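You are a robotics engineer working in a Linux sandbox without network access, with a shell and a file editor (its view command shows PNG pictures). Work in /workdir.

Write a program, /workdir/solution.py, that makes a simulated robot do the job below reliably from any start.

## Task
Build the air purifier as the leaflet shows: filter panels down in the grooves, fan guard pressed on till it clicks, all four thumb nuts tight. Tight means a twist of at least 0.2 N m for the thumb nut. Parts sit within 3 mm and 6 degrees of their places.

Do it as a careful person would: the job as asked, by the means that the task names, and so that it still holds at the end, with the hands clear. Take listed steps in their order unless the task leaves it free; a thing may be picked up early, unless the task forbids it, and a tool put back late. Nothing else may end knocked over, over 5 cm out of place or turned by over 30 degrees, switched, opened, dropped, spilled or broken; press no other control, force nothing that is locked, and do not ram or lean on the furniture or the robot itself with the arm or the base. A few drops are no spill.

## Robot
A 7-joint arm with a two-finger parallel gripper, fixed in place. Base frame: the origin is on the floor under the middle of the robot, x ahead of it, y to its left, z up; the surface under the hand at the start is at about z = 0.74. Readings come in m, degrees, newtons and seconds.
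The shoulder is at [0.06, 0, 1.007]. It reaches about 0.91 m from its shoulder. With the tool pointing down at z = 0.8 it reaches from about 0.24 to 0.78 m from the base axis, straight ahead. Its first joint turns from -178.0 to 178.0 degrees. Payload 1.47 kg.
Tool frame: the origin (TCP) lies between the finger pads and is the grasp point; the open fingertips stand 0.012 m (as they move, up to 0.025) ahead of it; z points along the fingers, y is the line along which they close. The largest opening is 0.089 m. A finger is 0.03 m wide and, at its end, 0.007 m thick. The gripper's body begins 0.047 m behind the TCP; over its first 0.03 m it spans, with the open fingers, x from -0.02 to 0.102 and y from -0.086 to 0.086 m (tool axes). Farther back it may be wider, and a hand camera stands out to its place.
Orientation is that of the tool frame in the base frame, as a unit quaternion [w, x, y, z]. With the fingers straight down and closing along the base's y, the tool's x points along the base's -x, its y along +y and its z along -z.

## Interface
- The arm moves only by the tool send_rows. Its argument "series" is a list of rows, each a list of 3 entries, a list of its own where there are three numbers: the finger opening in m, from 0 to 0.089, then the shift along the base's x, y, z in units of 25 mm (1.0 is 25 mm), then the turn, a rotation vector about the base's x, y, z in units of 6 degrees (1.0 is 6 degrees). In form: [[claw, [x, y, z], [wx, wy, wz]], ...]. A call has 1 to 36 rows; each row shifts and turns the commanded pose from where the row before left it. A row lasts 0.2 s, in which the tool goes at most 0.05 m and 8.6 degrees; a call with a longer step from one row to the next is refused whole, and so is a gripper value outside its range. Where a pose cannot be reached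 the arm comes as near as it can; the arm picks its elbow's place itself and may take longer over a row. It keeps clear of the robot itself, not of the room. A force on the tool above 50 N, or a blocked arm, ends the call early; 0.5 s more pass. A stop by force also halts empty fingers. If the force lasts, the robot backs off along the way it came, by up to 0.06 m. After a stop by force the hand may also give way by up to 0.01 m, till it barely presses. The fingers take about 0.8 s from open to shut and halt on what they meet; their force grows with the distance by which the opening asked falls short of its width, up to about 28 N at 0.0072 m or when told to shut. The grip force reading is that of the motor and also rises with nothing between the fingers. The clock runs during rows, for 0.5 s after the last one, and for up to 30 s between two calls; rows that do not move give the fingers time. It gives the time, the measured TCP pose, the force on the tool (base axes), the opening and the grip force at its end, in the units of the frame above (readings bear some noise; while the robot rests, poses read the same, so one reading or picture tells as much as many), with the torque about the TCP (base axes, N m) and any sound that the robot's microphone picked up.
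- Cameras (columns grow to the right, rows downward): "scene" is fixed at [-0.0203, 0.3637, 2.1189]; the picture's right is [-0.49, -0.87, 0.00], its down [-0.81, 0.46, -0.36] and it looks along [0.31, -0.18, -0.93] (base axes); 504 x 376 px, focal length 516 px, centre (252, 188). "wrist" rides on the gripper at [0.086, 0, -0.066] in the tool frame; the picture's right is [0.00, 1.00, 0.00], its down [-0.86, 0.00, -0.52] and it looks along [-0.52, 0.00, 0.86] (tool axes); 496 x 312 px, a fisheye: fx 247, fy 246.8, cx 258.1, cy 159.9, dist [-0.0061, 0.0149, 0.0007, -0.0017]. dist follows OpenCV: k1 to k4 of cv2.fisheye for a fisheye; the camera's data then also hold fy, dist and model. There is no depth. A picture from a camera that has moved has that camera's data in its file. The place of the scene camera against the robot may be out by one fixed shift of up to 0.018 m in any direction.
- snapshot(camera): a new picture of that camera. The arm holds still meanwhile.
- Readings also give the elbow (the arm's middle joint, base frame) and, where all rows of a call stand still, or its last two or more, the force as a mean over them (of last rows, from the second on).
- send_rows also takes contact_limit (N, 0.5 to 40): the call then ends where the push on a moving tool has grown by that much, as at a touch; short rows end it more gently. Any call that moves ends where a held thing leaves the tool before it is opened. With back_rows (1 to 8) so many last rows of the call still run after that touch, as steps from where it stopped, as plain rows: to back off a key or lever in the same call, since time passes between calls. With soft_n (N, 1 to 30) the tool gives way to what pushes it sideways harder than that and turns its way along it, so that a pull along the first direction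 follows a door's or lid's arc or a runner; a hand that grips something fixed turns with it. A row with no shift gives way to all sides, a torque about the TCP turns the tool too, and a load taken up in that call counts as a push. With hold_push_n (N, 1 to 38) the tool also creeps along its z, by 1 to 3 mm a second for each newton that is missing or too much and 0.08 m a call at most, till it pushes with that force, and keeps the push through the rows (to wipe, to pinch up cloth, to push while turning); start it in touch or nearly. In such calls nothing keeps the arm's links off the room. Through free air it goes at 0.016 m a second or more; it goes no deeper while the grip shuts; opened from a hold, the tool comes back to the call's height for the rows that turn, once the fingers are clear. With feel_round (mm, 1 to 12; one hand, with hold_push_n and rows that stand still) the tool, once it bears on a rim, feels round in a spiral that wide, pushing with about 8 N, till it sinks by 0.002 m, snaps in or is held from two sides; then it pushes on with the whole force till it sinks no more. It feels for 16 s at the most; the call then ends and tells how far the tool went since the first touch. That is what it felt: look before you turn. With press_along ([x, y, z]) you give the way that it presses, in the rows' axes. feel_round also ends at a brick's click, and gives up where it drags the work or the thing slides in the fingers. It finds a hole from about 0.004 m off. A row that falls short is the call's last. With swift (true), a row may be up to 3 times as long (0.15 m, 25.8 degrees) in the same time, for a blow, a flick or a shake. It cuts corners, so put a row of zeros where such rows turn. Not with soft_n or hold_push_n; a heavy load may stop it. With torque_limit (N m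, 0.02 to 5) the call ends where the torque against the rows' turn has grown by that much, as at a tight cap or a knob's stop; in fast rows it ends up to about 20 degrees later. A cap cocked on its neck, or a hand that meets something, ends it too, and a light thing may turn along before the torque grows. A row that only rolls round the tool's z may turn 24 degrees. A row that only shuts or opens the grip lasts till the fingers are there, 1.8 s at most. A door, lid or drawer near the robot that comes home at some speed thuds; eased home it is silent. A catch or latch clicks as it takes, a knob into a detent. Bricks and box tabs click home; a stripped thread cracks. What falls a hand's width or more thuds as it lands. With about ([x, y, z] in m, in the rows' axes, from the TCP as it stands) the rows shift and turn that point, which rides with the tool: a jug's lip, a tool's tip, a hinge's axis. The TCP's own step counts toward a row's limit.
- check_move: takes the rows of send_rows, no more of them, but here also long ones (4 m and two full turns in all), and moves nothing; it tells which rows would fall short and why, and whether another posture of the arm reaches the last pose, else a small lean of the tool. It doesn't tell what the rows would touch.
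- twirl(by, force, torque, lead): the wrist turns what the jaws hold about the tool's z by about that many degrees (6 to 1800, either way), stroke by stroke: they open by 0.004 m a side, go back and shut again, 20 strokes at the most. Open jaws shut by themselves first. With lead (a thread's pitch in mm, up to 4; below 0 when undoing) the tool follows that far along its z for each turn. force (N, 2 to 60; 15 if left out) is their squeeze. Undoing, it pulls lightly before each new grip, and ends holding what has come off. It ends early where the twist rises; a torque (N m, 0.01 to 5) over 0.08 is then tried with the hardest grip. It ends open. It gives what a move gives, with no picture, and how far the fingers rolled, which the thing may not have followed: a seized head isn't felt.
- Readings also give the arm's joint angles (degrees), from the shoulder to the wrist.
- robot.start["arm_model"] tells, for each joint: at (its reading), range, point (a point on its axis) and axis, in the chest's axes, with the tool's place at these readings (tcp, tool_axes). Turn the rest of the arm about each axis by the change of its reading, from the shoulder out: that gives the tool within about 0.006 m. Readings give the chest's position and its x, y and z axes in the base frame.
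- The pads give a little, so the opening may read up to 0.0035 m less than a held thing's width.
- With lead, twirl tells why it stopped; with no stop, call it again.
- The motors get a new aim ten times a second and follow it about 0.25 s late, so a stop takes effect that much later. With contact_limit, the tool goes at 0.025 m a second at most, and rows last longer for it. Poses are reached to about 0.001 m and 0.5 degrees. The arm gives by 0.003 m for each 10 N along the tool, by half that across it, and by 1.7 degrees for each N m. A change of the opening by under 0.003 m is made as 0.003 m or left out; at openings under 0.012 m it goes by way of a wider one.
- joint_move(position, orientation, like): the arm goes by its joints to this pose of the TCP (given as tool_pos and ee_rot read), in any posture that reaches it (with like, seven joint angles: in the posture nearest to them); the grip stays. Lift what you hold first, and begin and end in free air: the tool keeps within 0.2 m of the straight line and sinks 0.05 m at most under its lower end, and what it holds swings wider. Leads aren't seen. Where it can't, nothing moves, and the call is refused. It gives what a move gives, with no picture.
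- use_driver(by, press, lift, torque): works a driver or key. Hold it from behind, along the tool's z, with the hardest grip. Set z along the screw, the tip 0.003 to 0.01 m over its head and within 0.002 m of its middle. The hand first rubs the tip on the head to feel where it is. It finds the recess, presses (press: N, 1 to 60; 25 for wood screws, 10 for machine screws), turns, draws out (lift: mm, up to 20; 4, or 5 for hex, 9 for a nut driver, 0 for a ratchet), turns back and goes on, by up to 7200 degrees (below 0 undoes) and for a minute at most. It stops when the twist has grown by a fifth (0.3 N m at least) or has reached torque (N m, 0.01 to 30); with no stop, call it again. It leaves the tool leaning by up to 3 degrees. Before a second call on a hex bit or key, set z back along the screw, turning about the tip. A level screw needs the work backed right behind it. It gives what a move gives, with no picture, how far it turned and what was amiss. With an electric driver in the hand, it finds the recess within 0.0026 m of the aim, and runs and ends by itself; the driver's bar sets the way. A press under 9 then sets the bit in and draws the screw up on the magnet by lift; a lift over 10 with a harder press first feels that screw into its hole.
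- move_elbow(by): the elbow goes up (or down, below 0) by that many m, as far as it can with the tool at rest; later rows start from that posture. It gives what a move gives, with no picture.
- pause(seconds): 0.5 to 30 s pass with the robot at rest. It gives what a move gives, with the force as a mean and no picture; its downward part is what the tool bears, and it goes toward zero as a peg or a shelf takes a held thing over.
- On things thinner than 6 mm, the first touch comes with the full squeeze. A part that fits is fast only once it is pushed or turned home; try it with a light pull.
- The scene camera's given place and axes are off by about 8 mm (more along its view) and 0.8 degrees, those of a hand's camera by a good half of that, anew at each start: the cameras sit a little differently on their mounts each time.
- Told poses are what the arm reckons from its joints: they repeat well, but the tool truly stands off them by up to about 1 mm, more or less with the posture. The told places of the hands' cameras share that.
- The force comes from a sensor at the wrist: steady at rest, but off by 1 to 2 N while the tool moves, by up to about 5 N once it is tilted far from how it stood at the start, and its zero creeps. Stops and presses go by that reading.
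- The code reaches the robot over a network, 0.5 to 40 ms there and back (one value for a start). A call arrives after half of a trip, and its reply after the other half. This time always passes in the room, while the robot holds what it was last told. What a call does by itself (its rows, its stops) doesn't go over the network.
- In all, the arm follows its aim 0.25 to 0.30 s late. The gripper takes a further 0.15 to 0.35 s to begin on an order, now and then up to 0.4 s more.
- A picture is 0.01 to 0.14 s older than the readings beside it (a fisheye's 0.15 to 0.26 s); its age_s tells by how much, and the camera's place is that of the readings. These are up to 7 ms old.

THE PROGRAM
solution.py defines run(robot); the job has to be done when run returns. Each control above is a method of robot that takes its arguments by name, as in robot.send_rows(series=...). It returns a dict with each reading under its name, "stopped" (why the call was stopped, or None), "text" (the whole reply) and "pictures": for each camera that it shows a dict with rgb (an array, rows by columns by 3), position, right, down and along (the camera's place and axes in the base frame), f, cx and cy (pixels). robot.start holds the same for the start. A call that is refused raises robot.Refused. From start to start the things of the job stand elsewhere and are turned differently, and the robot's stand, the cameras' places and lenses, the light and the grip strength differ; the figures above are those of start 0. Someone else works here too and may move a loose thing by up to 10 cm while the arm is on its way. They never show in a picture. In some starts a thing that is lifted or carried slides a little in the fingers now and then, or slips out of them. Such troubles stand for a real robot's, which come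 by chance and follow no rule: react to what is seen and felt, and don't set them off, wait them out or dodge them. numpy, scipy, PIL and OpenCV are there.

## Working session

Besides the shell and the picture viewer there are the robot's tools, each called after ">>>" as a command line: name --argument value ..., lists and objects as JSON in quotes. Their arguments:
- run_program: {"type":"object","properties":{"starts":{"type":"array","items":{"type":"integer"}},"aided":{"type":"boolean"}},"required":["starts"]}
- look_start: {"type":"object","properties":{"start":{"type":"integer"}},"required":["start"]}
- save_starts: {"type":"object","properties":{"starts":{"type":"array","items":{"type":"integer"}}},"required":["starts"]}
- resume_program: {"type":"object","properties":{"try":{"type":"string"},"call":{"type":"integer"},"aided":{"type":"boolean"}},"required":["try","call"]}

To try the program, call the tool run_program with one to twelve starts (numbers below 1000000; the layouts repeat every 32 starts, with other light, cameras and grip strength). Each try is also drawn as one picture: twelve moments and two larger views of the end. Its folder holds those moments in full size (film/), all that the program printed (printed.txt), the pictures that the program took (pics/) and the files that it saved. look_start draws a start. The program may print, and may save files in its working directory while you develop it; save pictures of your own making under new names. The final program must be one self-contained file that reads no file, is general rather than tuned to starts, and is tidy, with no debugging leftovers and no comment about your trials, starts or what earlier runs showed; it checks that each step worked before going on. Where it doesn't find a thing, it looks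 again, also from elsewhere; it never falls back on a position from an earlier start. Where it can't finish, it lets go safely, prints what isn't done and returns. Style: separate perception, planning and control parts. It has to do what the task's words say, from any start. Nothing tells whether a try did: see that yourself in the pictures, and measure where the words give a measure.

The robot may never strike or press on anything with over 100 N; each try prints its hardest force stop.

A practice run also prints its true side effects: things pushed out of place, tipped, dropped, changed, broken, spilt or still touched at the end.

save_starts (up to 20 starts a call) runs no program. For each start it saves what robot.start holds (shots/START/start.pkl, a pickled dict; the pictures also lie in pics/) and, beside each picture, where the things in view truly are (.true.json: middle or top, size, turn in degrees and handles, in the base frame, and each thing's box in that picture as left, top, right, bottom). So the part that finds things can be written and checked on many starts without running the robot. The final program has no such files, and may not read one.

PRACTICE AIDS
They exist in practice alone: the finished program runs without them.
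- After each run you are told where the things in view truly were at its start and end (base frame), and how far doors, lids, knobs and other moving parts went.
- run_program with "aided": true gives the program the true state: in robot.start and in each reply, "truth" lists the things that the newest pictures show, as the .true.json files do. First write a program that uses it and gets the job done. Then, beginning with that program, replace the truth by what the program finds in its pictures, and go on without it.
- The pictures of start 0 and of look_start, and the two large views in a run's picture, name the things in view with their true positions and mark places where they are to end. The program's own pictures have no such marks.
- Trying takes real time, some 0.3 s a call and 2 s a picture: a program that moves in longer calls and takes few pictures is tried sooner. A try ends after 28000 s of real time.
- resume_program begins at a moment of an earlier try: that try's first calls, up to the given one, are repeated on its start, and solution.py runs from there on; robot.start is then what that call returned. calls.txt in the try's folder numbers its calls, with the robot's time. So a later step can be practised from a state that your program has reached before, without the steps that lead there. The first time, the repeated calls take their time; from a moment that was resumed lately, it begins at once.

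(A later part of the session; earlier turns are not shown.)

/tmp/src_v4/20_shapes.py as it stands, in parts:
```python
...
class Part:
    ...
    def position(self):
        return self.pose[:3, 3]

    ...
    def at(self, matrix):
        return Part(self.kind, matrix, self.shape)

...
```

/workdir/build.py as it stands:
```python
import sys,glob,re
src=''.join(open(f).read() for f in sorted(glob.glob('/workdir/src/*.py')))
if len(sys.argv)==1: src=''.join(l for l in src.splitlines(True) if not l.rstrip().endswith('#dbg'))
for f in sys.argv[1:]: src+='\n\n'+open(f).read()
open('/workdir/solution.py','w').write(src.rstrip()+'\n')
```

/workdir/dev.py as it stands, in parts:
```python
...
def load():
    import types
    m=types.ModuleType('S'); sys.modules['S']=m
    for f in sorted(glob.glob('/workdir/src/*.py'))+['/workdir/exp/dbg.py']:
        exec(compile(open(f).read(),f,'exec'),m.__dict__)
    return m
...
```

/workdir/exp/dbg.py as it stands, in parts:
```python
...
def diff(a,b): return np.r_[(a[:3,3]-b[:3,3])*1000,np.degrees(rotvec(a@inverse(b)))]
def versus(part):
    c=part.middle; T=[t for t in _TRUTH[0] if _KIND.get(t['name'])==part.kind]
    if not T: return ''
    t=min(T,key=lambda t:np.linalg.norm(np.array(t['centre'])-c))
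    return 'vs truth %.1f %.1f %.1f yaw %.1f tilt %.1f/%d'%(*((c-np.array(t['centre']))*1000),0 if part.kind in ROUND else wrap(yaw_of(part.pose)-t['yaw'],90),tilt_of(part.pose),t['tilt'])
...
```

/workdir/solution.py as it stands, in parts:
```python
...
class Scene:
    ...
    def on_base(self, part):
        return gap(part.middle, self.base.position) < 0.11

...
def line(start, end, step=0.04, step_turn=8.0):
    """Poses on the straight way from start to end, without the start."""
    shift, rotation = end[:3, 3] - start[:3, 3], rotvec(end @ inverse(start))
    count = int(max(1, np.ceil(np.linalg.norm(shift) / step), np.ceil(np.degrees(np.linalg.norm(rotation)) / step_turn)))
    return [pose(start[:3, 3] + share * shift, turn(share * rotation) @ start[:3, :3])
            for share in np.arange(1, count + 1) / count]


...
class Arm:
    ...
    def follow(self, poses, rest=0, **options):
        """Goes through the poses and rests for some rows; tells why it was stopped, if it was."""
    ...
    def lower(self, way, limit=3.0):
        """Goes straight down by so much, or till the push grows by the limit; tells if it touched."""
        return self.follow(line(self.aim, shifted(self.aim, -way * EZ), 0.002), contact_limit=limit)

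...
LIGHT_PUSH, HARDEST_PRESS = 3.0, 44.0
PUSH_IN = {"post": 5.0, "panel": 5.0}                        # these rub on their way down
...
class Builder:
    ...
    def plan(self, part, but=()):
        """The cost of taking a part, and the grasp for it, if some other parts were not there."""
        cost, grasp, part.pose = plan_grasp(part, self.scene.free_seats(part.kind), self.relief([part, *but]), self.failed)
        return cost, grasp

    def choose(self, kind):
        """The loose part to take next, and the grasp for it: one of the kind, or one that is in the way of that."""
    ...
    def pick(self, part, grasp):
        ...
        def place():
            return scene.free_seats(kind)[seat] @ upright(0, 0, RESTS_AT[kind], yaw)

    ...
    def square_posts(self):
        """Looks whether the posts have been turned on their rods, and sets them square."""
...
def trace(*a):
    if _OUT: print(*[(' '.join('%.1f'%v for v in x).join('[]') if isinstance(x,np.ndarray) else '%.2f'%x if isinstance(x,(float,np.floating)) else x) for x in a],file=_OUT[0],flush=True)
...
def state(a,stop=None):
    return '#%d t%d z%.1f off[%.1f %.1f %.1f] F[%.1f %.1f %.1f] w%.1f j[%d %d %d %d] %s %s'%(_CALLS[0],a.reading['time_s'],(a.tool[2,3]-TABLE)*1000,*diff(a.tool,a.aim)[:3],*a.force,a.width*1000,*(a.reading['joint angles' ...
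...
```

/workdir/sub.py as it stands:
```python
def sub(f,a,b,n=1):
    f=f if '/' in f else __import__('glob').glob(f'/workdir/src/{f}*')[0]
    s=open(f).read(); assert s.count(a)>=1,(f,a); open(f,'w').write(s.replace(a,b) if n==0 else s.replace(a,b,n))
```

```bash
cd /workdir && cat src/40_find.py src/42_fallen.py
```

```text
# ======================================================================================
# Perception: finding the parts on the table
# ======================================================================================

TABLE = 0.740
RACK = 0.010          # the panels stand this high in their rack
CELL = 0.003


def ramp(values, low, high):
    return np.clip((values - low) / (high - low), 0, 1)


TAN = 3      # the colour class after dark, teal and white


def tones(view):
    """The lightness, warmth and greenness of each pixel."""
    log = np.log(cv2.GaussianBlur(view.rgb, (0, 0), 0.7) + 12.0)
    return log.mean(2), log[..., 0] - log[..., 2], log[..., 1] - log[..., 0]


class Palette:
    """Tells colours apart against the table, which is the warmest of the large bright surfaces."""

    def __init__(self):
        self.samples, self.table = [], 0.0

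    def learn(self, view):
        light, warmth, _ = tones(view)
        self.samples.append(warmth[light > np.median(light)][::17])
        self.table = np.percentile(np.concatenate(self.samples), 80)

    def classes(self, view):
        """How dark, teal, white and tan each pixel is."""
        light, warmth, green = tones(view)
        table = (np.abs(warmth - self.table + 0.02) < 0.1) & (light > np.percentile(light, 40))
        if table.mean() < 0.02:
            return np.zeros((*light.shape, 4), np.float32)
        light, cool = light - np.median(light[table]), np.median(warmth[table]) - warmth
        green = green - np.median(green[table])
        teal = ramp((cool + green) / 2, 0.33, 0.5) * ramp(green, 0.18, 0.28)
        dark = np.maximum(ramp(-light, 0.9, 1.2), ramp(-light, 0.3, 0.6) * ramp(cool, 0.1, 0.2)) * (1 - teal)
        white = ramp(cool, 0.07, 0.16) * ramp(light, -0.75, -0.45) * (1 - teal)
        tan = ramp(-cool, -0.16, -0.08) * ramp(light, -1.0, -0.7)
        return np.dstack([dark, teal, white, tan]).astype(np.float32)

    def table_shows(self, view, points):
        """Whether the view shows table, or teal parts on it, at a good part of the points that nothing white hides."""
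        pixels, light = view.project(points)[None, [view.sees(point) for point in points]], tones(view)[0]
        classes, bright = view.read(self.classes(view), pixels)[0], view.read(light, pixels)[0] > np.percentile(light, 90) - 0.7
        return bright @ classes[:, TAN] + classes[:, TEAL].sum() > max(0.35 * (1 - bright * classes[:, WHITE]).sum(), 2)


def depth_map(view, parts):
    """The distance to the given parts at every other pixel."""
    pixels = np.stack(np.meshgrid(np.arange(0, view.size[0], 2), np.arange(0, view.size[1], 2)), -1)
    points = view.camera[:3, 3] + view.rays(pixels.reshape(-1, 2))
    depth = np.min([view.first_hit(part, points) for part in parts], axis=0)
    return cv2.erode(np.minimum(depth, 9).reshape(pixels.shape[:2]).astype(np.float32), np.ones((3, 3)))


class Atlas:
    """The views' colour classes, laid onto level planes where no known part hides them."""

    def __init__(self, views, palette, low, high):
        self.views, self.low, self.high = views, np.array(low[:2]), np.array(high[:2])
        self.coarse = np.ceil((self.high - self.low) / (4 * CELL)).astype(int)
        self.classes = [palette.classes(view) for view in views]
        self.depths = [depth_map(view, view.carried) for view in views]
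        self.known, self.layers = [], {}

    def add(self, parts):
        if parts:
            self.known += parts
            self.depths = [np.minimum(depth, depth_map(view, parts)) for view, depth in zip(self.views, self.depths)]
            self.layers = {}

    def layer(self, z):
        if z not in self.layers:
            x, y = np.meshgrid(*(self.low[k] + (4 * np.arange(self.coarse[k]) + 1.5) * CELL for k in (0, 1)))
            points, total, seen = np.dstack([x, y, np.full_like(x, z)]), 0.0, 0.0
            for view, classes, depth in zip(self.views, self.classes, self.depths):
                distance = np.linalg.norm(points - view.camera[:3, 3], axis=2)
                grid = cv2.resize(np.dstack([view.project(points), distance]).astype(np.float32), None, fx=4, fy=4)
                pixels, distance = grid[..., :2], grid[..., 2]
                weight = (view.shows(pixels, 2) & (view.read(depth, pixels / 2) > distance)) * (0.5 / distance) ** 3
                total, seen = total + view.read(classes, pixels) * weight[..., None], seen + weight
            self.layers[z] = (total / np.maximum(seen, 0.25)[..., None]).astype(np.float32)
        return self.layers[z]

    def table_outline(self, places):
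        """The outline of the largest patch of table that the views show, and of some places on it."""
        patches, count = ndimage.label(ndimage.binary_opening(self.layer(TABLE)[..., TAN] > 0.6, iterations=3))
        largest = 1 + np.argmax([*np.bincount(patches.ravel())[1:count + 1], 0])
        cells = self.low + CELL * np.argwhere(patches == largest)[:, ::-1]
        return cv2.convexHull(np.vstack([cells, places]).astype(np.float32))

    def scores(self, terms, size, yaw, floor):
        """How well a pattern fits at each cell. A term is a class, its sign, a height and a region."""
        steps = np.arange(-int(size / MM / 3), int(size / MM / 3) + 1) * CELL / MM
        u, v = np.meshgrid(steps, steps)
        c, s = heading(yaw)[:2]
        result = 1.0
        for look, present, z, region in terms:
            kernel = region(c * u + s * v, c * v - s * u).astype(np.float32)
            share = cv2.filter2D(np.ascontiguousarray(self.layer(floor + z * MM)[..., look]), -1, kernel / kernel.sum(),
                                 borderType=cv2.BORDER_CONSTANT)
            result = result * np.clip(share if present else 1 - share, 0, 1)
        return result

    def candidates(self, kind, count, floor):
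        size, yaws, terms = PATTERNS[kind]
        best, best_yaw = -1.0, 0.0
        for yaw in yaws:
            score = self.scores(terms, size, yaw, floor)
            best, best_yaw = np.maximum(best, score), np.where(score > best, yaw, best_yaw)
        peaks = np.argwhere((best == ndimage.maximum_filter(best, 9)) & (best > 0.04))
        peaks = sorted(peaks, key=lambda cell: -best[tuple(cell)])[:count]
        return [(best[row, column], upright(*(self.low + CELL * np.array([column, row])), floor, best_yaw[row, column]))
                for row, column in peaks]


def ring(inner, outer):
    return lambda x, y: (np.hypot(x, y) >= inner) & (np.hypot(x, y) <= outer)


def frame(inner, outer):
    return lambda x, y: (np.maximum(abs(x), abs(y)) >= inner) & (np.maximum(abs(x), abs(y)) <= outer)


def bars(x0, x1, y0, y1, at=0):
    return lambda x, y: (abs(x - at) >= x0) & (abs(x - at) <= x1) & (abs(y) >= y0) & (abs(y) <= y1)


# For each kind: the pattern's half size (m), the yaws to try, and its terms.
PATTERNS = {
    "base": (0.15, range(0, 90, 6), [(WHITE, True, 23, frame(70, 82)), (WHITE, True, 23, ring(0, 30)),
                                     (WHITE, False, 23, frame(90, 102)), (TAN, True, 10, frame(94, 110))]),
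    "deck": (0.15, range(0, 90, 6), [(WHITE, True, 8, frame(70, 82)), (WHITE, False, 8, ring(0, 24)),
                                     (WHITE, False, 8, frame(88, 100)), (DARK, False, 8, frame(88, 100))]),
    "leaflet": (0.27, range(-90, 130, 5), [(WHITE, True, 20, bars(0, 6, 0, 205, 9)),
                                           (WHITE, True, 110, bars(0, 6, 0, 205, 60)),
                                           (WHITE, False, 5, bars(0, 8, 0, 205, -14)),
                                           (WHITE, False, 40, bars(0, 12, 216, 240, 20))]),
    "guard": (0.09, [0], [(TEAL, True, 25, ring(0, 50)), (TEAL, True, 37, ring(44, 53)), (TEAL, False, 25, ring(66, 84))]),
    "fan": (0.07, [0], [(DARK, True, 10, ring(18, 30)), (DARK, True, 10, ring(34, 42)), (DARK, False, 10, ring(52, 64)),
                        (TAN, True, 10, ring(52, 64))]),
    "panel": (0.07, range(0, 180, 5), [(TEAL, True, 88, bars(0, 54, 0, 4)), (TEAL, True, 88, bars(40, 54, 0, 4)),
                                       (TEAL, True, 45, bars(48, 55, 0, 4)), (TEAL, False, 88, bars(0, 40, 14, 22)),
                                       (TEAL, False, 88, bars(62, 70, 0, 4))]),
    "post": (0.04, [0], [(DARK, True, 10, ring(0, 11)), (DARK, True, 45, ring(0, 11)), (DARK, True, 82, ring(0, 11)),
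                         (DARK, False, 82, ring(24, 34)), (TAN, True, 5, ring(24, 34))]),
    "nut": (0.04, [0], [(DARK, True, 10, ring(5, 11)), (DARK, False, 10, ring(20, 28)), (TAN, True, 10, ring(20, 28))]),
}
FOOTPRINT = {"base": 0.08, "deck": 0.08, "guard": 0.05, "fan": 0.042, "panel": 0.012, "post": 0.013, "nut": 0.012,
             "leaflet": 0.0}
SPARE_GUESSES = {"post": 8, "nut": 24}
SURE = 0.92
GOOD = {"base": 0.45, "deck": 0.45, "guard": 0.45, "fan": 0.45, "panel": 0.45, "post": 0.6, "nut": 0.5, "leaflet": 0.3}


def nearest_views(views, part, count):
    """The views that show the part from nearest by."""
    showing = [view for view in views if view.sees(part.middle)]
    return sorted(showing, key=lambda view: np.linalg.norm(view.camera[:3, 3] - part.middle))[:count]


def settle(part, views, others, reaches=(8, 5, 3, 2)):
    """Fits a roughly placed part, a post from several turns, and tells how well it agrees."""
    trials = [part.at(part.pose @ upright(0, 0, 0, yaw)) for yaw in ((0, 30, 60) if part.kind == "post" else (0,))]
    agreements = [Fit([trial], views, others, reaches).agreement for trial in trials]
    part.pose = trials[np.argmax(agreements)].pose
    return max(agreements)


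def apart(part, others):
    return all(gap(part.position, other.position) > FOOTPRINT[part.kind] + FOOTPRINT[other.kind]
               for other in others if other.kind in FOOTPRINT)


def find(atlas, kind, count, floor=None, least=None):
    """Up to so many parts of the kind that the atlas does not know yet, checked by their edges; the surest first."""
    floor = TABLE + (RACK if kind == "panel" else 0) if floor is None else floor
    merits = {}
    for score, guess in atlas.candidates(kind, count + SPARE_GUESSES.get(kind, 4), floor):
        part, sure = Part(kind, guess), [other for other, merit in merits.items() if merit > SURE]
        if len(sure) >= count:
            break
        if apart(part, atlas.known + sure) and 0.15 < radius_of(part.position) < 1.0:
            agreement = settle(part, nearest_views(atlas.views, part, 4), atlas.known + sure)
            trace("   ", kind, score, agreement, part.position * 1000)  #dbg
            if agreement > (GOOD[kind] if least is None else least):
                merits[part] = agreement + 0.4 * score
    found = []
    for part in sorted(merits, key=merits.get, reverse=True):
        if apart(part, atlas.known + found):
            found.append(part)
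    return found[:count]


# ======================================================================================
# Perception: finding a part that has fallen, however it lies
# ======================================================================================

THICKNESS = {"post": 0.05, "panel": 0.03, "deck": 0.2, "fan": 0.1, "guard": 0.125, "nut": 0.038}      # at the most


def skin(kind):
    """Points on a part's main body that have its colour, from its middle, and their normals times their areas."""
    shape, rows = SHAPES[kind], []
    if kind in ROUND:
        radius, z0, z1 = shape.tubes[0, 3:]
        for out, share in product(map(heading, range(0, 360, 24)), (0.25, 0.75)):
            rows.append([radius * out + (z0 + share * (z1 - z0)) * EZ, out * np.pi * radius * (z1 - z0) / 15])
            rows += [[radius * share ** 0.5 * out + z * EZ, way * np.pi * radius ** 2 / 30] for z, way in ((z0, -EZ), (z1, EZ))]
    else:
        low, high = shape.boxes[0] if kind == "deck" else shape.extent
        for axis, (end, sign) in product(range(3), ((low, -1), (high, 1))):
            counts = np.where(np.arange(3) == axis, 1, np.ceil((high - low) / (0.022 if kind == "deck" else 0.011)))
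            cell = (high - low) / counts
            for index in np.ndindex(*counts.astype(int)):
                point = np.where(np.arange(3) == axis, end, low + (np.array(index) + 0.5) * cell)
                hole = kind == "deck" and np.hypot(*point[:2]) < 0.05
                if not hole and not (kind == "panel" and axis == 1):
                    rows.append([point, sign * np.eye(3)[axis] * cell.prod() / cell[axis]])
    points, normals = np.array(rows).transpose(1, 0, 2)
    return (points - shape.middle).astype(np.float32), normals.astype(np.float32)


def beside(view, parts):
    """The pixels that show neither the hand nor any of the parts."""
    return cv2.resize(depth_map(view, view.carried + parts), tuple(view.size), interpolation=cv2.INTER_NEAREST) > 8


class Hunt:
    """Searches for the poses in which a part would cover most of what has its colour and is not explained yet.

    A guess is a rotation and the place of the part's middle. One that rests lies on a level top; others lie anyhow.
    """

    def __init__(self, atlas, kind, table):
        self.atlas, self.kind, self.shape, self.table = atlas, kind, SHAPES[kind], table
        self.points, self.normals = skin(kind)
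        self.random = np.random.default_rng(len(atlas.known))
        alike = [part for part in atlas.known if part.shape.look == self.shape.look or part.kind == "leaflet"]
        self.evidence = []
        for view, classes in zip(atlas.views, atlas.classes):
            free, colour = beside(view, alike), classes[..., self.shape.look]
            if self.shape.look == DARK:      # a dark face that mirrors a lamp looks white
                colour = np.minimum(colour + classes[..., WHITE] * beside(view, atlas.known), 1)
            size = int(THICKNESS[kind] * view.focal[0] / max(view.camera[2, 3] - TABLE - 0.1, 0.1))
            self.evidence.append((cv2.morphologyEx(colour * free, cv2.MORPH_TOPHAT, np.ones((size, size))) - 0.4) * free)

    def support(self, middles):
        """The height of the table, or of the base's plate, the deck or the rack's board, under each of the points."""
        heights = np.full(len(middles), TABLE)
        for plate in (part for part in self.atlas.known if part.kind in ("base", "deck", "rack")):
            over = (np.abs(apply(inverse(plate.pose), middles)[:, :2]) < plate.shape.high[0, :2] + MM).all(1)
            heights[over] = np.maximum(heights[over], plate.position[2] + plate.shape.high[0, 2] + 0.5 * MM)
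        return heights

    def grounded(self, rotations, middles, rests):
        below = (rotations[:, 2] @ (self.shape.hull - self.shape.middle).T).min(1)
        z = self.support(middles) - below if rests else np.maximum(middles[:, 2], TABLE - below)
        return np.column_stack([middles[:, :2], z])

    def scores(self, rotations, middles):
        """The solid angle of the evidence that each guess covers, less that of what speaks against it."""
        rotations, total = rotations.astype(np.float32).transpose(0, 2, 1), 0.0
        points, normals = self.points @ rotations + middles[:, None].astype(np.float32), self.normals @ rotations
        for view, evidence, depth in zip(self.atlas.views, self.evidence, self.atlas.depths):
            rays = points - view.camera[:3, 3]
            distance, pixels = np.linalg.norm(rays, axis=2), view.project(points)
            seen = view.shows(pixels) & (view.read(depth, pixels / 2) > distance - 0.01)
            total += (np.maximum(-(rays * normals).sum(2), 0) / distance ** 3 * seen * view.read(evidence, pixels)).sum(1)
        return total

    def first_guesses(self, rests, count):
        """Guesses that each put some point of the part on the line of sight through a piece of evidence."""
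        eyes, rays = [], []
        for view, evidence in zip(self.atlas.views, self.evidence):
            rays.append(view.rays(np.argwhere(evidence > 0.2)[:, ::-1].astype(float)))
            eyes.append(np.tile(view.camera[:3, 3], (len(rays[-1]), 1)))
        eyes, rays = np.vstack([*eyes, EZ]), np.vstack([*rays, -EZ])
        chosen = self.random.choice(np.flatnonzero(rays[:, 2] < -0.3), count)
        tilts = np.array(RESTING.get(self.kind, [(0, 0)]))
        angles = np.column_stack([self.random.choice(tilts, count), self.random.uniform(0, 360, count)])
        rotations = (Rotation.from_euler("xyz", angles, degrees=True) if rests else Rotation.random(count, self.random)).as_matrix()
        offsets = np.einsum("nij,nj->ni", rotations, self.random.choice(self.points, count))
        middles = self.grounded(rotations, np.zeros((count, 3)), False)
        middles[:, 2] += self.random.choice([0, 0, 0, RACK, PLATE_TOP, DECK_TOP] if rests else np.linspace(0, 0.4, 20) ** 2, count)
        reach = (middles[:, 2] + offsets[:, 2] - eyes[chosen, 2]) / rays[chosen, 2]
        middles = self.grounded(rotations, eyes[chosen] + reach[:, None] * rays[chosen] - offsets, rests)
        inside = ((middles[:, :2] > self.atlas.low) & (middles[:, :2] < self.atlas.high)).all(1)
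        inside &= np.array([within(self.table, middle) > -0.02 for middle in middles])
        return rotations[inside], middles[inside]

    def clashes(self, part):
        """Whether the part would lie within one that is known."""
        core = apply(part.pose, self.shape.middle + 0.5 * self.points)
        return any(other.shape.contains(apply(inverse(other.pose), core)).mean() > 0.25 for other in self.atlas.known)

    def guesses(self, rests, chains=48, tries=24):
        """The best first guesses, a few at each place, each improved by smaller and smaller random steps."""
        rotations, middles = self.first_guesses(rests, 6000)
        kept = []
        for index in np.argsort(-self.scores(rotations, middles)) if len(middles) else ():
            if len(kept) < chains and (np.linalg.norm(middles[kept] - middles[index], axis=1) < self.shape.radius).sum() < 8:
                kept.append(index)
        rotations, middles, scores = rotations[kept], middles[kept], []
        for size in np.geomspace(0.3, 0.02, 12) if kept else ():
            steps = self.random.normal(0, size, (len(kept), tries, 6)) * (1, 1, 1, not rests, not rests, 1)
            steps[:, 0] = 0
            steps = steps.reshape(-1, 6)
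            rotations = turn(steps[:, 3:]) @ np.repeat(rotations, tries, 0)
            middles = self.grounded(rotations, np.repeat(middles, tries, 0) + 0.5 * self.shape.radius * steps[:, :3], rests)
            scores = self.scores(rotations, middles)
            best = scores.reshape(-1, tries).argmax(1) + tries * np.arange(len(kept))
            rotations, middles, scores = rotations[best], middles[best], scores[best]
        return [Part(self.kind, pose(middles[k], rotations[k]) @ pose(-self.shape.middle))
                for k in np.argsort(scores)[::-1] if scores[k] > 0]


def same_pose(part, other, tolerance):
    """Whether two parts are of a kind and fill the same room."""
    if part.kind != other.kind:
        return False
    if part.kind in ROUND:
        return np.abs(apply(part.pose, (0 * EZ, 0.016 * EZ)) - apply(other.pose, (0 * EZ, 0.016 * EZ))).max() < tolerance
    return np.linalg.norm(part.corners[:, None] - other.corners, axis=2).min(1).max() < tolerance


def find_anyhow(atlas, kind, table, least, given=()):
    """Parts of the kind in any pose, checked by their edges; the surest first. Given poses are tried as well."""
    hunt, merits = Hunt(atlas, kind, table), {}
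    for rests in (True, False):
        tried = []
        for part in [Part(kind, matrix) for matrix in given] + hunt.guesses(rests):
            if len(tried) < 28 and not any(same_pose(part, other, 0.003) for other in tried) and not hunt.clashes(part):
                tried.append(part.at(part.pose))
                fit = Fit([part], nearest_views(atlas.views, part, 4), atlas.known, (5, 3, 2, 2),
                          AT_REST if rests else ANYHOW, pose(part.middle))
                trace("    anyhow", kind, rests, 0, fit.agreement, fit.agreeing, part.middle * 1000, versus(part))  #dbg
                if fit.agreement > least and fit.agreeing > 40 and not hunt.clashes(part):
                    merits[part] = fit.agreeing * fit.agreement ** 2 * (1.25 if rests else 1)
    found = []
    for part in sorted(merits, key=merits.get, reverse=True):
        if all(np.linalg.norm(part.middle - other.middle) > part.shape.radius for other in found):
            found.append(part)
    return found
```

```bash
cd /workdir && sed -n 312,370p runs/026_start128/out.txt; cat exp/drop.py | head -50
```

```text
  confirm deck 0.86 197 [0.2 -0.4 0.0 -0.0 -0.0 -0.0] vs truth 0.4 -0.5 -0.4 yaw -0.1 tilt 0.0/0
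 shut #249 t534 z36.3 off[-0.6 -0.2 -0.3] F[0.2 0.2 0.0] w7.3 j[-3 17 0 -6]  
  hold [-0.8 0.0 -0.3 -0.0 -0.2 -0.0] vs truth 1.3 -0.2 -0.6 yaw 1.8 tilt 0.2/0
FORCED DROP deck 21 22 [487.1 153.3 898.9]
 go #252 t541 z195.3 off[0.1 -0.2 0.2] F[-0.1 -0.1 -0.1] w0.0 j[11 -5 13 -28]  
MISHAP the deck has slipped out of the fingers
 go #253 t545 z289.9 off[-0.1 -0.1 -0.1] F[-0.0 0.3 -0.3] w0.0 j[22 -16 10 -93]  
 go #256 t551 z289.7 off[0.1 -0.0 -0.2] F[-0.1 -0.0 0.1] w88.8 j[14 6 3 -90]  
 go #258 t557 z289.6 off[0.1 0.3 -0.3] F[0.1 0.1 -0.5] w88.8 j[23 6 -1 90]  
 go #260 t560 z289.9 off[0.0 -0.2 -0.0] F[0.1 0.2 0.0] w88.8 j[14 -16 -8 92]  
  assembly 0.24 1900 0.14 [-0.1 0.2 -0.0 -0.0 -0.0 0.0] vs truth 0.2 -0.2 -0.3 yaw 0.6 tilt 0.0/0
  assembly 0.14 1844 0.19 [0.8 -6.8 -0.0 -0.0 -0.0 -1.3] vs truth 16.0 22.9 -0.3 yaw 0.7 tilt 0.0/0
  assembly 0.24 1900 0.14 [2.9 0.2 -0.0 -0.0 -0.0 -1.4] vs truth 0.2 -0.2 -0.3 yaw 0.6 tilt 0.0/0
  assembly 0.11 884 0.83 [10.9 7.8 -0.0 0.0 0.0 1.1] vs truth 227.1 -91.6 -0.3 yaw 39.1 tilt 0.0/0
  assembly 0.13 947 0.50 [13.7 5.4 -0.0 -0.0 0.0 10.2] vs truth 223.9 -61.0 -0.3 yaw 30.2 tilt 0.0/0
  assembly 0.17 928 0.34 [3.5 0.7 -0.0 0.0 0.0 3.0] vs truth 228.8 -44.6 -0.3 yaw 35.0 tilt 0.0/0
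  confirm guard 0.00 0 [0.0 0.0 0.0 -0.0 -0.0 -0.0] vs truth -0.4 1.7 -0.7 yaw 0.0 tilt 0.0/0
  confirm fan 1.00 292 [0.5 -0.6 0.0 0.0 0.0 0.0] vs truth -0.1 -0.2 0.7 yaw 0.0 tilt 0.0/0
  confirm nut 0.69 145 [0.9 -2.6 -0.0 -0.0 0.0 0.0] vs truth -0.5 1.4 -0.0 yaw 0.0 tilt 0.0/0
  confirm nut 0.70 145 [1.8 -1.9 -0.0 -0.0 -0.0 0.0] vs truth -0.3 1.3 -0.0 yaw 0.0 tilt 0.0/0
  confirm nut 0.64 133 [-0.4 1.8 -0.0 -0.0 0.0 0.0] vs truth -0.7 2.4 -0.0 yaw 0.0 tilt 0.0/0
  confirm nut 0.75 53 [2.9 1.0 0.0 -0.0 -0.0 0.0] vs truth 1.7 6.8 -0.0 yaw 0.0 tilt 0.0/0
    deck 0.33 0.74 [726.0 116.6 740.0]
    deck 0.31 0.00 [184.2 423.2 740.0]
    deck 0.28 0.08 [757.7 -21.3 740.0]
    deck 0.27 0.77 [742.4 115.7 740.0]
    deck 0.26 0.00 [184.2 369.2 740.0]
STEP deck 261
 go #262 t570 z260.6 off[-0.0 -0.2 0.4] F[-0.2 0.1 -0.2] w88.8 j[17 -4 2 129]  
 go #264 t574 z259.9 off[0.2 0.3 -0.1] F[0.2 0.1 -0.4] w88.8 j[19 -4 0 44]  
 go #266 t577 z259.9 off[0.0 0.1 -0.1] F[0.1 0.1 -0.3] w88.8 j[21 -4 -1 -45]  
 go #268 t581 z259.9 off[0.0 0.1 -0.0] F[-0.2 -0.1 -0.3] w88.8 j[23 -4 -3 -130]  
  assembly 0.13 1905 0.16 [0.2 -0.1 -0.4 0.0 0.0 0.0] vs truth 0.4 -0.4 -0.6 yaw 0.6 tilt 0.0/0
  assembly 0.13 1894 0.17 [0.0 -0.2 -0.0 -0.0 0.0 0.1] vs truth 0.3 -0.6 -0.3 yaw 0.6 tilt 0.0/0
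  assembly 0.07 784 1.00 [11.6 10.2 0.0 0.0 0.0 6.5] vs truth 227.8 -86.2 -0.2 yaw 44.5 tilt 0.0/0
  assembly 0.12 1639 0.19 [1.6 3.0 0.0 -0.0 -0.0 -0.2] vs truth 4.8 134.7 -0.2 yaw -4.2 tilt 0.0/0
  assembly 0.10 1464 0.26 [-3.1 -1.2 -0.0 0.0 -0.0 3.7] vs truth -71.8 103.4 -0.3 yaw -0.3 tilt 0.0/0
  assembly 0.10 1600 0.23 [-5.3 -4.4 -0.0 -0.0 0.0 -0.2] vs truth -32.1 97.3 -0.3 yaw -4.2 tilt 0.0/0
  assembly 0.18 572 0.50 [-8.5 16.3 0.0 -0.0 0.0 9.5] vs truth 249.7 -68.1 -0.2 yaw 11.5 tilt 0.0/0
MISHAP the base is not where it was
 go #270 t591 z290.0 off[-0.1 -0.1 -0.0] F[0.2 0.3 -0.2] w88.8 j[31 -16 2 -90]  
 go #272 t594 z289.8 off[-0.1 -0.0 -0.1] F[-0.0 0.4 -0.2] w88.8 j[22 7 -5 -90]  
 go #274 t600 z290.3 off[-0.3 0.1 0.2] F[0.4 0.0 -0.3] w88.8 j[31 7 -9 89]  
 go #276 t603 z290.3 off[-0.0 0.0 0.1] F[-0.1 -0.1 -0.2] w88.8 j[26 -17 -18 95]  
  assembly 0.23 1894 0.14 [0.1 0.1 -0.0 -0.0 -0.0 0.0] vs truth 0.3 -0.2 -0.3 yaw 0.6 tilt 0.0/0
  assembly 0.12 1852 0.22 [2.4 -5.3 0.0 -0.0 -0.0 -1.5] vs truth 17.6 24.4 -0.2 yaw 0.5 tilt 0.0/0
  assembly 0.11 881 0.78 [11.4 7.1 0.0 0.0 -0.0 0.5] vs truth 227.6 -92.3 -0.2 yaw 38.5 tilt 0.0/0
  assembly 0.23 1894 0.14 [3.1 0.1 -0.0 -0.0 -0.0 -1.4] vs truth 0.3 -0.3 -0.3 yaw 0.6 tilt 0.0/0
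  assembly 0.15 951 0.47 [17.3 8.6 0.0 -0.0 0.0 12.3] vs truth 227.6 -57.8 -0.2 yaw 32.3 tilt 0.0/0
  assembly 0.19 932 0.34 [3.6 0.9 -0.0 0.0 0.0 3.6] vs truth 228.8 -44.5 -0.3 yaw 35.6 tilt 0.0/0
  confirm guard 0.00 0 [0.0 0.0 0.0 -0.0 -0.0 -0.0] vs truth -0.4 1.7 -0.7 yaw 0.0 tilt 0.0/0
  confirm fan 1.00 297 [0.2 -0.1 -0.0 0.0 0.0 0.0] vs truth 0.1 -0.3 0.6 yaw 0.0 tilt 0.0/0
  confirm nut 0.65 145 [0.1 -0.2 -0.0 0.0 -0.0 0.0] vs truth -0.4 1.2 -0.0 yaw 0.0 tilt 0.0/0
  confirm nut 0.71 145 [-0.0 0.2 -0.0 -0.0 0.0 0.0] vs truth -0.3 1.5 -0.0 yaw 0.0 tilt 0.0/0
  confirm nut 0.63 131 [-0.1 0.8 -0.0 -0.0 -0.0 0.0] vs truth -0.8 3.2 -0.0 yaw 0.0 tilt 0.0/0
  confirm nut 0.77 57 [-0.6 -1.5 0.0 -0.0 0.0 0.0] vs truth 1.1 5.3 -0.0 yaw 0.0 tilt 0.0/0
  confirm deck 0.75 56 [0.7 -0.1 0.0 0.0 -0.0 -0.4] vs truth 261.0 -39.5 -134.4 yaw 37.9 tilt 0.0/0
STEP deck 277
 go #278 t613 z260.6 off[0.1 0.2 0.4] F[0.0 0.1 -0.2] w88.8 j[28 -4 -8 130]  
_PLAN={}
_binit2=Builder.__init__
def _bi2(s,robot):
    _binit2(s,robot); g=np.random.default_rng(int(s.arm.reading['pictures']['wrist']['rgb'].sum())%100000); _PLAN['g']=g
    for k,(n,p) in DROPS.items(): _PLAN[k]=[g.random()<p for _ in range(n)]
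Builder.__init__=_bi2
_pick=Builder.pick
def _pk(s,part,grasp):
    _pick(s,part,grasp); q=_PLAN.get(part.kind); s.todrop=bool(q and not part.doubtful and q.pop(0))
Builder.pick=_pk
_travel=Arm.travel
def _tv(a,path):
    b=_B[0] if _B else None
    if b and b.load and b.todrop:
        b.todrop=False; poses=[step for p,q in zip(path,path[1:]) for step in line(p,q,0.03,8.3)]
        k=max(1,int(len(poses)*_PLAN['g'].uniform(0.15,1))); a.follow(poses[:k],rest=1); trace('FORCED DROP',b.load.part.kind,k,len(poses),b.load.at(a.tool).position*1000)
        a.grip(b.load.grasp.width+0.014); a.grip(0.0); a.regain_track()
        if a.width>0.5*b.load.grasp.width: trace('still held'); return _travel(a,[a.aim]+poses[k:])
        return None
    return _travel(a,path)
Arm.travel=_tv
```

```bash
cd /workdir && python - <<'EOF'
from sub import sub
sub('80','''            if kind == "deck":
                self.square_posts()
            part, grasp = self.choose(kind)
            self.pick(part, grasp)''','''            part, grasp = self.choose(kind)
            if kind == "deck" and not scene.on_base(part):
                self.square_posts()
            self.pick(part, grasp)''')
sub('80','''        cost, grasp = self.plan(part)
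        trace(kind, cost, part.position''','''        grasp = self.plan(part)[1]
        trace(kind, part.position''')
sub('80','''        stopped = arm.lower(0.032)
        trace(" put down", state(arm, stopped))  #dbg''','''        arm.lower(0.032)
        trace(" put down", state(arm, arm.reading["stopped"]))  #dbg''')
sub('80','''                stopped = arm.lower(load.at(arm.aim).position[2] - place[2, 3] + 0.004, PUSH_IN.get(load.part.kind, LIGHT_PUSH))
                trace(" lowered", state(arm, stopped))  #dbg''','''                arm.lower(load.at(arm.aim).position[2] - place[2, 3] + 0.004, PUSH_IN.get(load.part.kind, LIGHT_PUSH))
                trace(" lowered", state(arm, arm.reading["stopped"]))  #dbg''')
sub('80','''        stopped = arm.follow(line(arm.aim, target, 0.0006, 0.3), rest=2, contact_limit=3.5)
        trace("  slide", arm.force - unloaded, state(arm, stopped))  #dbg''','''        arm.follow(line(arm.aim, target, 0.0006, 0.3), rest=2, contact_limit=3.5)
        trace("  slide", arm.force - unloaded, state(arm, arm.reading["stopped"]))  #dbg''')
EOF
python build.py && python lint.py && grep -n "trace\|checkpoint\|versus\|truth\|#dbg" solution.py | head; cat src/10_geometry.py src/20_shapes.py
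```

```text
unused local fit twist_of
unused local None withdraw
lines 2197 longest 134
"""Assembles the air purifier: posts, filter panels, fan deck, fan, guard and thumb nuts."""
import re
from functools import lru_cache
from itertools import product

import cv2
import numpy as np
from scipy import ndimage
from scipy.linalg import block_diag
from scipy.spatial.transform import Rotation

MM = 0.001
EX, EY, EZ = np.eye(3)


# ======================================================================================
# Geometry
# ======================================================================================

def pose(position=(0, 0, 0), rotation=None):
    """A 4 x 4 pose from a position and a rotation matrix."""
    matrix = np.eye(4)
    matrix[:3, 3] = position
    if rotation is not None:
        matrix[:3, :3] = rotation
    return matrix


def turn(vector):
    return Rotation.from_rotvec(np.asarray(vector, float)).as_matrix()


def turning(start, end):
    """The least rotation that takes one direction to another."""
    axis = np.cross(start, end)
    return turn((unit(axis) if axis.any() else EX) * np.arctan2(np.linalg.norm(axis), start @ end))


def rotvec(rotation):
    return Rotation.from_matrix(rotation[:3, :3]).as_rotvec()


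def upright(x, y, z, yaw=0.0):
    """The pose of a thing that stands upright, turned by yaw degrees."""
    return pose((x, y, z), turn(EZ * np.radians(yaw)))


def shifted(matrix, offset):
    return pose(matrix[:3, 3] + offset, matrix[:3, :3])


def inverse(matrix):
    return np.linalg.inv(matrix)


def apply(matrix, points):
    return np.asarray(points, float) @ matrix[:3, :3].T + matrix[:3, 3]


def yaw_of(matrix):
    return np.degrees(np.arctan2(matrix[1, 0], matrix[0, 0]))


def tilt_of(matrix):
    return np.degrees(np.arccos(np.clip(matrix[2, 2], -1, 1)))


def azimuth(point):
    return np.degrees(np.arctan2(point[1], point[0]))


def heading(yaw):
    return np.array([np.cos(np.radians(yaw)), np.sin(np.radians(yaw)), 0.0])


def wrap(angle, period=360.0):
    return (angle + period / 2) % period - period / 2


def unit(vectors):
    return vectors / np.maximum(np.linalg.norm(vectors, axis=-1, keepdims=True), 1e-12)


def within(outline, point):
    """How far a point lies within an outline on the table; below zero outside it."""
    return cv2.pointPolygonTest(outline, (float(point[0]), float(point[1])), True)


def gap(a, b):
    """The level distance between two points."""
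    return float(np.hypot(a[0] - b[0], a[1] - b[1]))


# ======================================================================================
# Models of the parts (mm; the origin is the middle of a part's foot)
# ======================================================================================

DARK, TEAL, WHITE, GOLD, STEEL, CREASE, WOOD = range(7)      # how a face looks; a crease may not show at all


class Shape:
    """Solids that hide what lies behind them, and edges that can be found in a picture.

    An edge sample holds its point, its tangent, the normal of the face that it borders,
    the way out of that face, the face's look, and the depth of the side face beyond it
    (0: the edge counts only as an outline; infinite: it is painted on).
    """

    def __init__(self, look):
        self.look = look
        self.boxes, self.tubes, self.walls, self.samples = [], [], [], []

    def box(self, low, high):
        self.boxes.append((np.minimum(low, high) * MM, np.maximum(low, high) * MM))

    def tube(self, outer, z0, z1, inner=0.0, at=(0, 0), look=None, count=0):
        self.tubes.append(np.array([*at, inner, outer, z0, z1]) * MM)
        if count:
            self.walls.append((self.tubes[-1], self.look if look is None else look, count))

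    def edge(self, start, end, face, out, count, look=None, side=0.0):
        start, end = np.array(start, float), np.array(end, float)
        for share in (np.arange(count) + 1.0) / (count + 1.0):
            self._sample(start + share * (end - start), unit(end - start), face, out, look, side)

    def rim(self, radius, z, count, face="top", at=(0, 0), look=None, side=0.0):
        """A circle that borders a top, an underside, a hole in either, or the upper or lower end of a wall."""
        for angle in (np.arange(count) + 0.5) * 360.0 / count:
            radial = heading(angle)
            normal, out = {"top": (EZ, radial), "hole": (EZ, -radial), "under": (-EZ, radial), "bore": (-EZ, -radial),
                           "foot": (radial, -EZ), "brim": (radial, EZ)}[face]
            self._sample(np.array([*at, z]) + radius * radial, np.cross(EZ, radial), normal, out, look, side)

    def block(self, low, high, step, look=None, axes=(0, 1, 2), solid=True):
        """A box with those of its edges that run along the given axes."""
        low, high = np.minimum(low, high).astype(float), np.maximum(low, high).astype(float)
        if solid:
            self.box(low, high)
        for along in axes:
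            for face, out in (((along + 1) % 3, (along + 2) % 3), ((along + 2) % 3, (along + 1) % 3)):
                for up, over in ((1, 1), (1, -1), (-1, 1), (-1, -1)):
                    start = low.copy()
                    start[face] = (high if up > 0 else low)[face]
                    start[out] = (high if over > 0 else low)[out]
                    end = start.copy()
                    end[along] = high[along]
                    count = max(1, int(round((high - low)[along] / step)))
                    self.edge(start, end, up * np.eye(3)[face], over * np.eye(3)[out], count, look)

    def plate(self, half, z0, z1, count, raised=False):
        """A square plate with the outline of its top or, if it stands raised, with its whole outline."""
        self.box((-half, -half, z0), (half, half, z1))
        for angle in range(0, 360, 90):
            out, along = heading(angle), heading(angle + 90)
            top, foot = half * out + z1 * EZ, half * out + (z0 + 0.3) * EZ
            self.edge(top - half * along, top + half * along, EZ, out, count, side=0 if raised else z1 - z0)
            if raised:
                self.edge(foot - half * along, foot + half * along, out, -EZ, count)

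    def _sample(self, point, tangent, face, out, look, side):
        self.samples.append([*(point * MM), *tangent, *face, *out, self.look if look is None else look, side * MM])

    def finish(self):
        self.samples = np.array(self.samples, float).reshape(-1, 14)
        self.low = np.array([b[0] for b in self.boxes]).reshape(-1, 3)
        self.high = np.array([b[1] for b in self.boxes]).reshape(-1, 3)
        self.tubes = np.array(self.tubes, float).reshape(-1, 6)
        self.hull = np.array([corner for low, high in self.boxes for corner in product(*zip(low, high))]
                             + [(x, y, z) + radius * heading(angle) for x, y, _, radius, *ends in self.tubes
                                for z in ends for angle in range(0, 360, 15)])
        self.extent = self.hull.min(0), self.hull.max(0)
        self.middle = (self.extent[0] + self.extent[1]) / 2
        self.radius = np.linalg.norm(self.extent[1] - self.middle)
        return self

    def edges_from(self, eye):
        """All edge samples, with the outlines of round walls as seen from the eye."""
        rows = [self.samples]
        for (x, y, _, radius, z0, z1), look, count in self.walls:
            away = eye[:2] - (x, y)
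            distance = np.hypot(*away)
            if distance < 1.2 * radius:
                continue
            for sign in (1, -1):
                out = heading(azimuth(away) + sign * np.degrees(np.arccos(radius / distance)))
                face = np.cross(out, EZ) * sign
                for z in z0 + (z1 - z0) * (np.arange(count) + 1.0) / (count + 1.0):
                    rows.append([[*(np.array([x, y, z]) + radius * out), *EZ, *face, *out, look, -1.0]])
        return np.vstack(rows)

    def contains(self, points):
        points = points[:, None]
        radii = np.linalg.norm(points[..., :2] - self.tubes[:, :2], axis=2)
        levels = np.dstack([radii, np.broadcast_to(points[..., 2], radii.shape)])
        return (((points > self.low) & (points < self.high)).all(2).any(1)
                | ((levels > self.tubes[:, 2::2]) & (levels < self.tubes[:, 3::2])).all(2).any(1))

    def first_hit(self, eye, rays):
        """How far along each ray, in lengths of that ray, the first solid lies."""
        rays = np.where(np.abs(rays) < 1e-9, 1e-9, rays)[:, None, :]
        a, b = (self.low - eye) / rays, (self.high - eye) / rays
        enter, leave = np.minimum(a, b).max(2), np.maximum(a, b).min(2)
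        hits = [np.where((enter < leave) & (enter > 0), enter, np.inf)]
        if len(self.tubes):
            a, b = (self.tubes[:, 4] - eye[2]) / rays[..., 2], (self.tubes[:, 5] - eye[2]) / rays[..., 2]
            offset = eye[:2] - self.tubes[:, :2]
            speed = (rays[..., :2] ** 2).sum(2)
            nearest = -(rays[..., :2] * offset).sum(2) / speed
            miss = (offset ** 2).sum(1) - nearest ** 2 * speed
            inner, outer = (np.sqrt(np.maximum(self.tubes[:, k] ** 2 - miss, 0) / speed) for k in (2, 3))
            enter = np.maximum(np.minimum(a, b), nearest - outer)
            leave = np.minimum(np.maximum(a, b), nearest + outer)
            enter = np.where(np.abs(enter - nearest) < inner, nearest + inner, enter)
            hits.append(np.where((enter < leave) & (enter > 0), enter, np.inf))
        return np.hstack(hits).min(1)


CORNERS = ((1, 1), (-1, 1), (-1, -1), (1, -1))
ROD_AT = 66.0


def base_shape():
    shape = Shape(WHITE)
    shape.plate(83.5, 0, 23.4, 36)
    for at in ROD_AT * np.array(CORNERS):
        shape.block((*(at - 3.85), 23.4), (*(at + 3.85), 113), 11, STEEL, axes=(2,))
        shape.tube(3.0, 113, 133.5, at=at, look=STEEL, count=5)
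    return shape.finish()


def post_shape():
    """A square core with a bore, and four ribs with the grooves between them."""
    shape = Shape(DARK)
    half, groove, core, bore, height = 13.85, 6.7, 8.8, 5.7, 90.1
    shape.block((-core, -core, 0), (core, core, height), 4, axes=(0, 1))
    for x, y in CORNERS:
        shape.block((x * groove, y * groove, 0), (x * half, y * half, height), 3.4, axes=(0, 1))
        shape.block((x * groove, y * groove, 0), (x * half, y * half, height), 6, axes=(2,), solid=False)
    for angle, (end, way) in product(range(0, 360, 90), ((height * EZ, EZ), (0 * EZ, -EZ))):
        out, along = heading(angle), heading(angle + 90)
        for depth, a, b, count, side in ((half, -half, -groove, 3, 7), (half, groove, half, 3, 7), (core, -groove, groove, 5, 4)):
            shape.edge(end + depth * out + a * along, end + depth * out + b * along, out, way, count, CREASE, side)
        shape.edge(end + bore * out - 5 * along, end + bore * out + 5 * along, way, -out, 4, CREASE, 10)
    return shape.finish()


def panel_shape():
    shape = Shape(TEAL)
    x, y, height = 56.0, 5.8, 88.75
    shape.block((-x, -y, 0), (x, y, height), 4.2)
    for sign, (z, way) in product((1, -1), ((height, EZ), (0, -EZ))):
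        shape.edge((sign * x, -y, z), (sign * x, y, z), way, sign * EX, 8, CREASE, height)
    return shape.finish()


def deck_shape():
    shape = Shape(WHITE)
    shape.plate(83.8, 0, 8, 36, raised=True)
    shape.tube(48.7, 8, 29.2, inner=45)
    shape.rim(45, 29.2, 48, "hole", look=CREASE, side=22)
    shape.rim(48.7, 29.2, 48, "top", look=CREASE, side=22)
    for at in ROD_AT * np.array(CORNERS):
        shape.rim(3.85, 8, 12, "hole", at=at, side=np.inf)
    return shape.finish()


def fan_shape():
    shape = Shape(DARK)
    shape.tube(44, 0, 17, count=3)
    shape.tube(16, 17, 33.3)
    shape.rim(44, 17, 60)
    shape.rim(44, 0, 60, "foot")
    shape.rim(10.9, 33.3, 48, look=GOLD, side=np.inf)
    return shape.finish()


def guard_shape():
    shape = Shape(TEAL)
    shape.tube(53.1, 0, 38.4, count=6)
    shape.tube(15, 38.4, 50.6)
    shape.rim(53.1, 38.4, 72)
    shape.rim(53.1, 0, 72, "foot")
    shape.rim(53.1, 38.4, 72, "brim", look=CREASE, side=3)
    shape.rim(15, 50.6, 30, look=CREASE, side=14)
    return shape.finish()


def nut_shape():
    """A knob with a brass insert, and a boss under it."""
    shape = Shape(DARK)
    shape.tube(13.3, 4.7, 16, count=2)
    shape.tube(8, 0, 4.7)
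    shape.rim(13.3, 16, 30)
    shape.rim(13.3, 16, 30, "brim", look=CREASE, side=11)
    shape.rim(13.3, 4.7, 30, "foot")
    shape.rim(5.5, 16, 20, look=GOLD, side=np.inf)
    shape.rim(3.3, 16, 12, "hole", look=CREASE, side=6)
    shape.rim(13.3, 4.7, 30, "under")
    shape.rim(13.3, 16, 30, "brim")
    shape.rim(8, 0, 20, "under")
    shape.rim(8, 0, 20, "under", look=CREASE, side=4.7)
    shape.rim(3.3, 0, 12, "bore", look=CREASE, side=6)
    return shape.finish()


def leaflet_shape():
    """A board that leans back along x."""
    shape = Shape(WHITE)
    foot, top, half = np.array([0.0, 0.0, 5.0]), np.array([148.0, 0.0, 265.0]), 210.0 * EY
    up = unit(top - foot)
    for low in np.arange(0, 1, 0.05):
        shape.box(foot + low * (top - foot) - half + 6 * EX, foot + (low + 0.05) * (top - foot) + half + 6 * EX)
    for start, end, out in ((foot - half, foot + half, -up), (top - half, top + half, up),
                            (foot - half, top - half, -EY), (foot + half, top + half, EY)):
        shape.edge(start, end, np.cross(up, EY), out, 30, side=np.inf)
    return shape.finish()


def rack_shape():
    """The piece of the rack in which one panel stands: a board, and the two walls of a slot."""
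    shape = Shape(WOOD)
    shape.box((-64, -30, -10), (64, 30, 0))
    for side in (1, -1):
        shape.box((-45, 7.6 * side, 0), (45, 12.6 * side, 18))
    return shape.finish()


def fingertip_reach(opening):
    """How far the fingertips stand ahead of the TCP; the fingers swing on 55 mm links."""
    return np.sqrt(0.055 ** 2 - (opening / 2 - 0.009) ** 2) - 0.030


def hand_shape(opening):
    """The fingers and the gripper's body in the tool's frame, with the outline of the fingers' ends."""
    shape = Shape(DARK)
    half, tip = opening / 2 / MM, (fingertip_reach(opening) / MM - 1.45) * EZ
    for way in (EY, -EY):
        inner, outer, near, far = tip + half * way, tip + (half + 7.9) * way, 15 * EX, -14.55 * EX
        shape.box(inner + far, outer + near - 17 * EZ)
        shape.box(inner - 15.5 * EX - 17 * EZ, outer + 4 * way + 15.5 * EX - 45 * EZ)
        shape.box(inner + 2 * way - 18 * EX - 45 * EZ, outer + 14 * way + 18 * EX - 80 * EZ)
        shape.box(outer + 14 * way - 18 * EX - 52 * EZ, outer + 34 * way + 18 * EX - 80 * EZ)
        shape.edge(inner + near + 1.5 * way, outer + near - 1.5 * way, EX, EZ, 4)
        shape.edge(inner + 0.8 * near, inner + 0.8 * far, -way, EZ, 8)
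        shape.edge(inner + far - 3 * EZ, inner + far - 16 * EZ, -way, -EX, 6)
        shape.edge(outer + near - 2 * EZ, outer + near - 14 * EZ, EX, way, 6)
    shape.box((-40, -60, -200), (40, 60, -55))
    return shape.finish()


SHAPES = {"base": base_shape(), "post": post_shape(), "panel": panel_shape(), "deck": deck_shape(),
          "fan": fan_shape(), "guard": guard_shape(), "nut": nut_shape(), "leaflet": leaflet_shape(),
          "rack": rack_shape()}

# The places of the parts on the base.
PLATE_TOP, POST_TOP, DECK_TOP = 25 * MM, 115 * MM, 123 * MM
SEATS = {
    "post": [upright(*ROD_AT * MM * np.array(corner), PLATE_TOP) for corner in CORNERS],
    "panel": [upright(*ROD_AT * MM * heading(yaw)[:2], PLATE_TOP, yaw + 90) for yaw in range(0, 360, 90)],
    "deck": [upright(0, 0, POST_TOP)],
    "fan": [upright(0, 0, DECK_TOP + 2 * MM)],
    "guard": [upright(0, 0, DECK_TOP + 2 * MM)],
    "nut": [upright(*ROD_AT * MM * np.array(corner), DECK_TOP) for corner in CORNERS],
}
# How far over its seat a part first meets what takes it, and how far over it stays until it is pressed or screwed.
ENTRY = {"post": 0.109, "panel": 0.090, "deck": 0.019, "fan": 0.020, "guard": 0.020, "nut": 0.011}
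RESTS_AT = {"post": 0.0, "panel": 0.0, "deck": 0.0, "fan": 0.0, "guard": 0.001, "nut": 0.0055}
SYMMETRY = {"post": 90, "panel": 180, "deck": 90, "fan": 30, "guard": 30, "nut": 30}      # turns that leave it the same
ROUND = ("fan", "guard", "nut")
# The turns, about its own x and y, with which a part can come to rest on a level top.
RESTING = {"post": ((0, 0), (90, 0)), "panel": ((0, 0), (90, 0), (0, 90)), "nut": ((0, 0), (42, 0), (90, 0), (180, 0))}


class Part:
    """A thing and its pose in the base frame.

    Once it is built in, it has the number of its seat. It is doubtful if it may not be standing as it should.
    """

    def __init__(self, kind, matrix, shape=None):
        self.kind, self.pose, self.shape = kind, matrix, shape or SHAPES[kind]
        self.seat, self.doubtful = None, False

    @property
    def position(self):
        return self.pose[:3, 3]

    @property
    def middle(self):
        return apply(self.pose, self.shape.middle)

    @property
    def corners(self):
        return apply(self.pose, list(product(*zip(*self.shape.extent))))

    @property
    def lowest(self):
        return apply(self.pose, self.shape.hull)[:, 2].min()

    def at(self, matrix):
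        return Part(self.kind, matrix, self.shape)

    def twins(self):
        """Its pose, and for a part that is the same both ways up also that turned over."""
        turned_over = self.pose @ pose(2 * self.shape.middle * EZ, turn(np.pi * EX))
        return [self.pose, turned_over] if self.kind in ("post", "panel") else [self.pose]
```

```bash
cd /workdir && python - <<'EOF'
from sub import sub
sub('45','''        fit, trial = max(zip(fits, trials), key=lambda pair: pair[0].agreeing)
        trace("  twist", fit.agreement, fit.expected, diff(trial.pose, post.pose), versus(trial))  #dbg''','''        trial = trials[np.argmax([fit.agreeing for fit in fits])]
        trace("  twist", diff(trial.pose, post.pose), versus(trial))  #dbg''')
EOF
python build.py && python lint.py
```

```text
unused local None withdraw
lines 2197 longest 134
```

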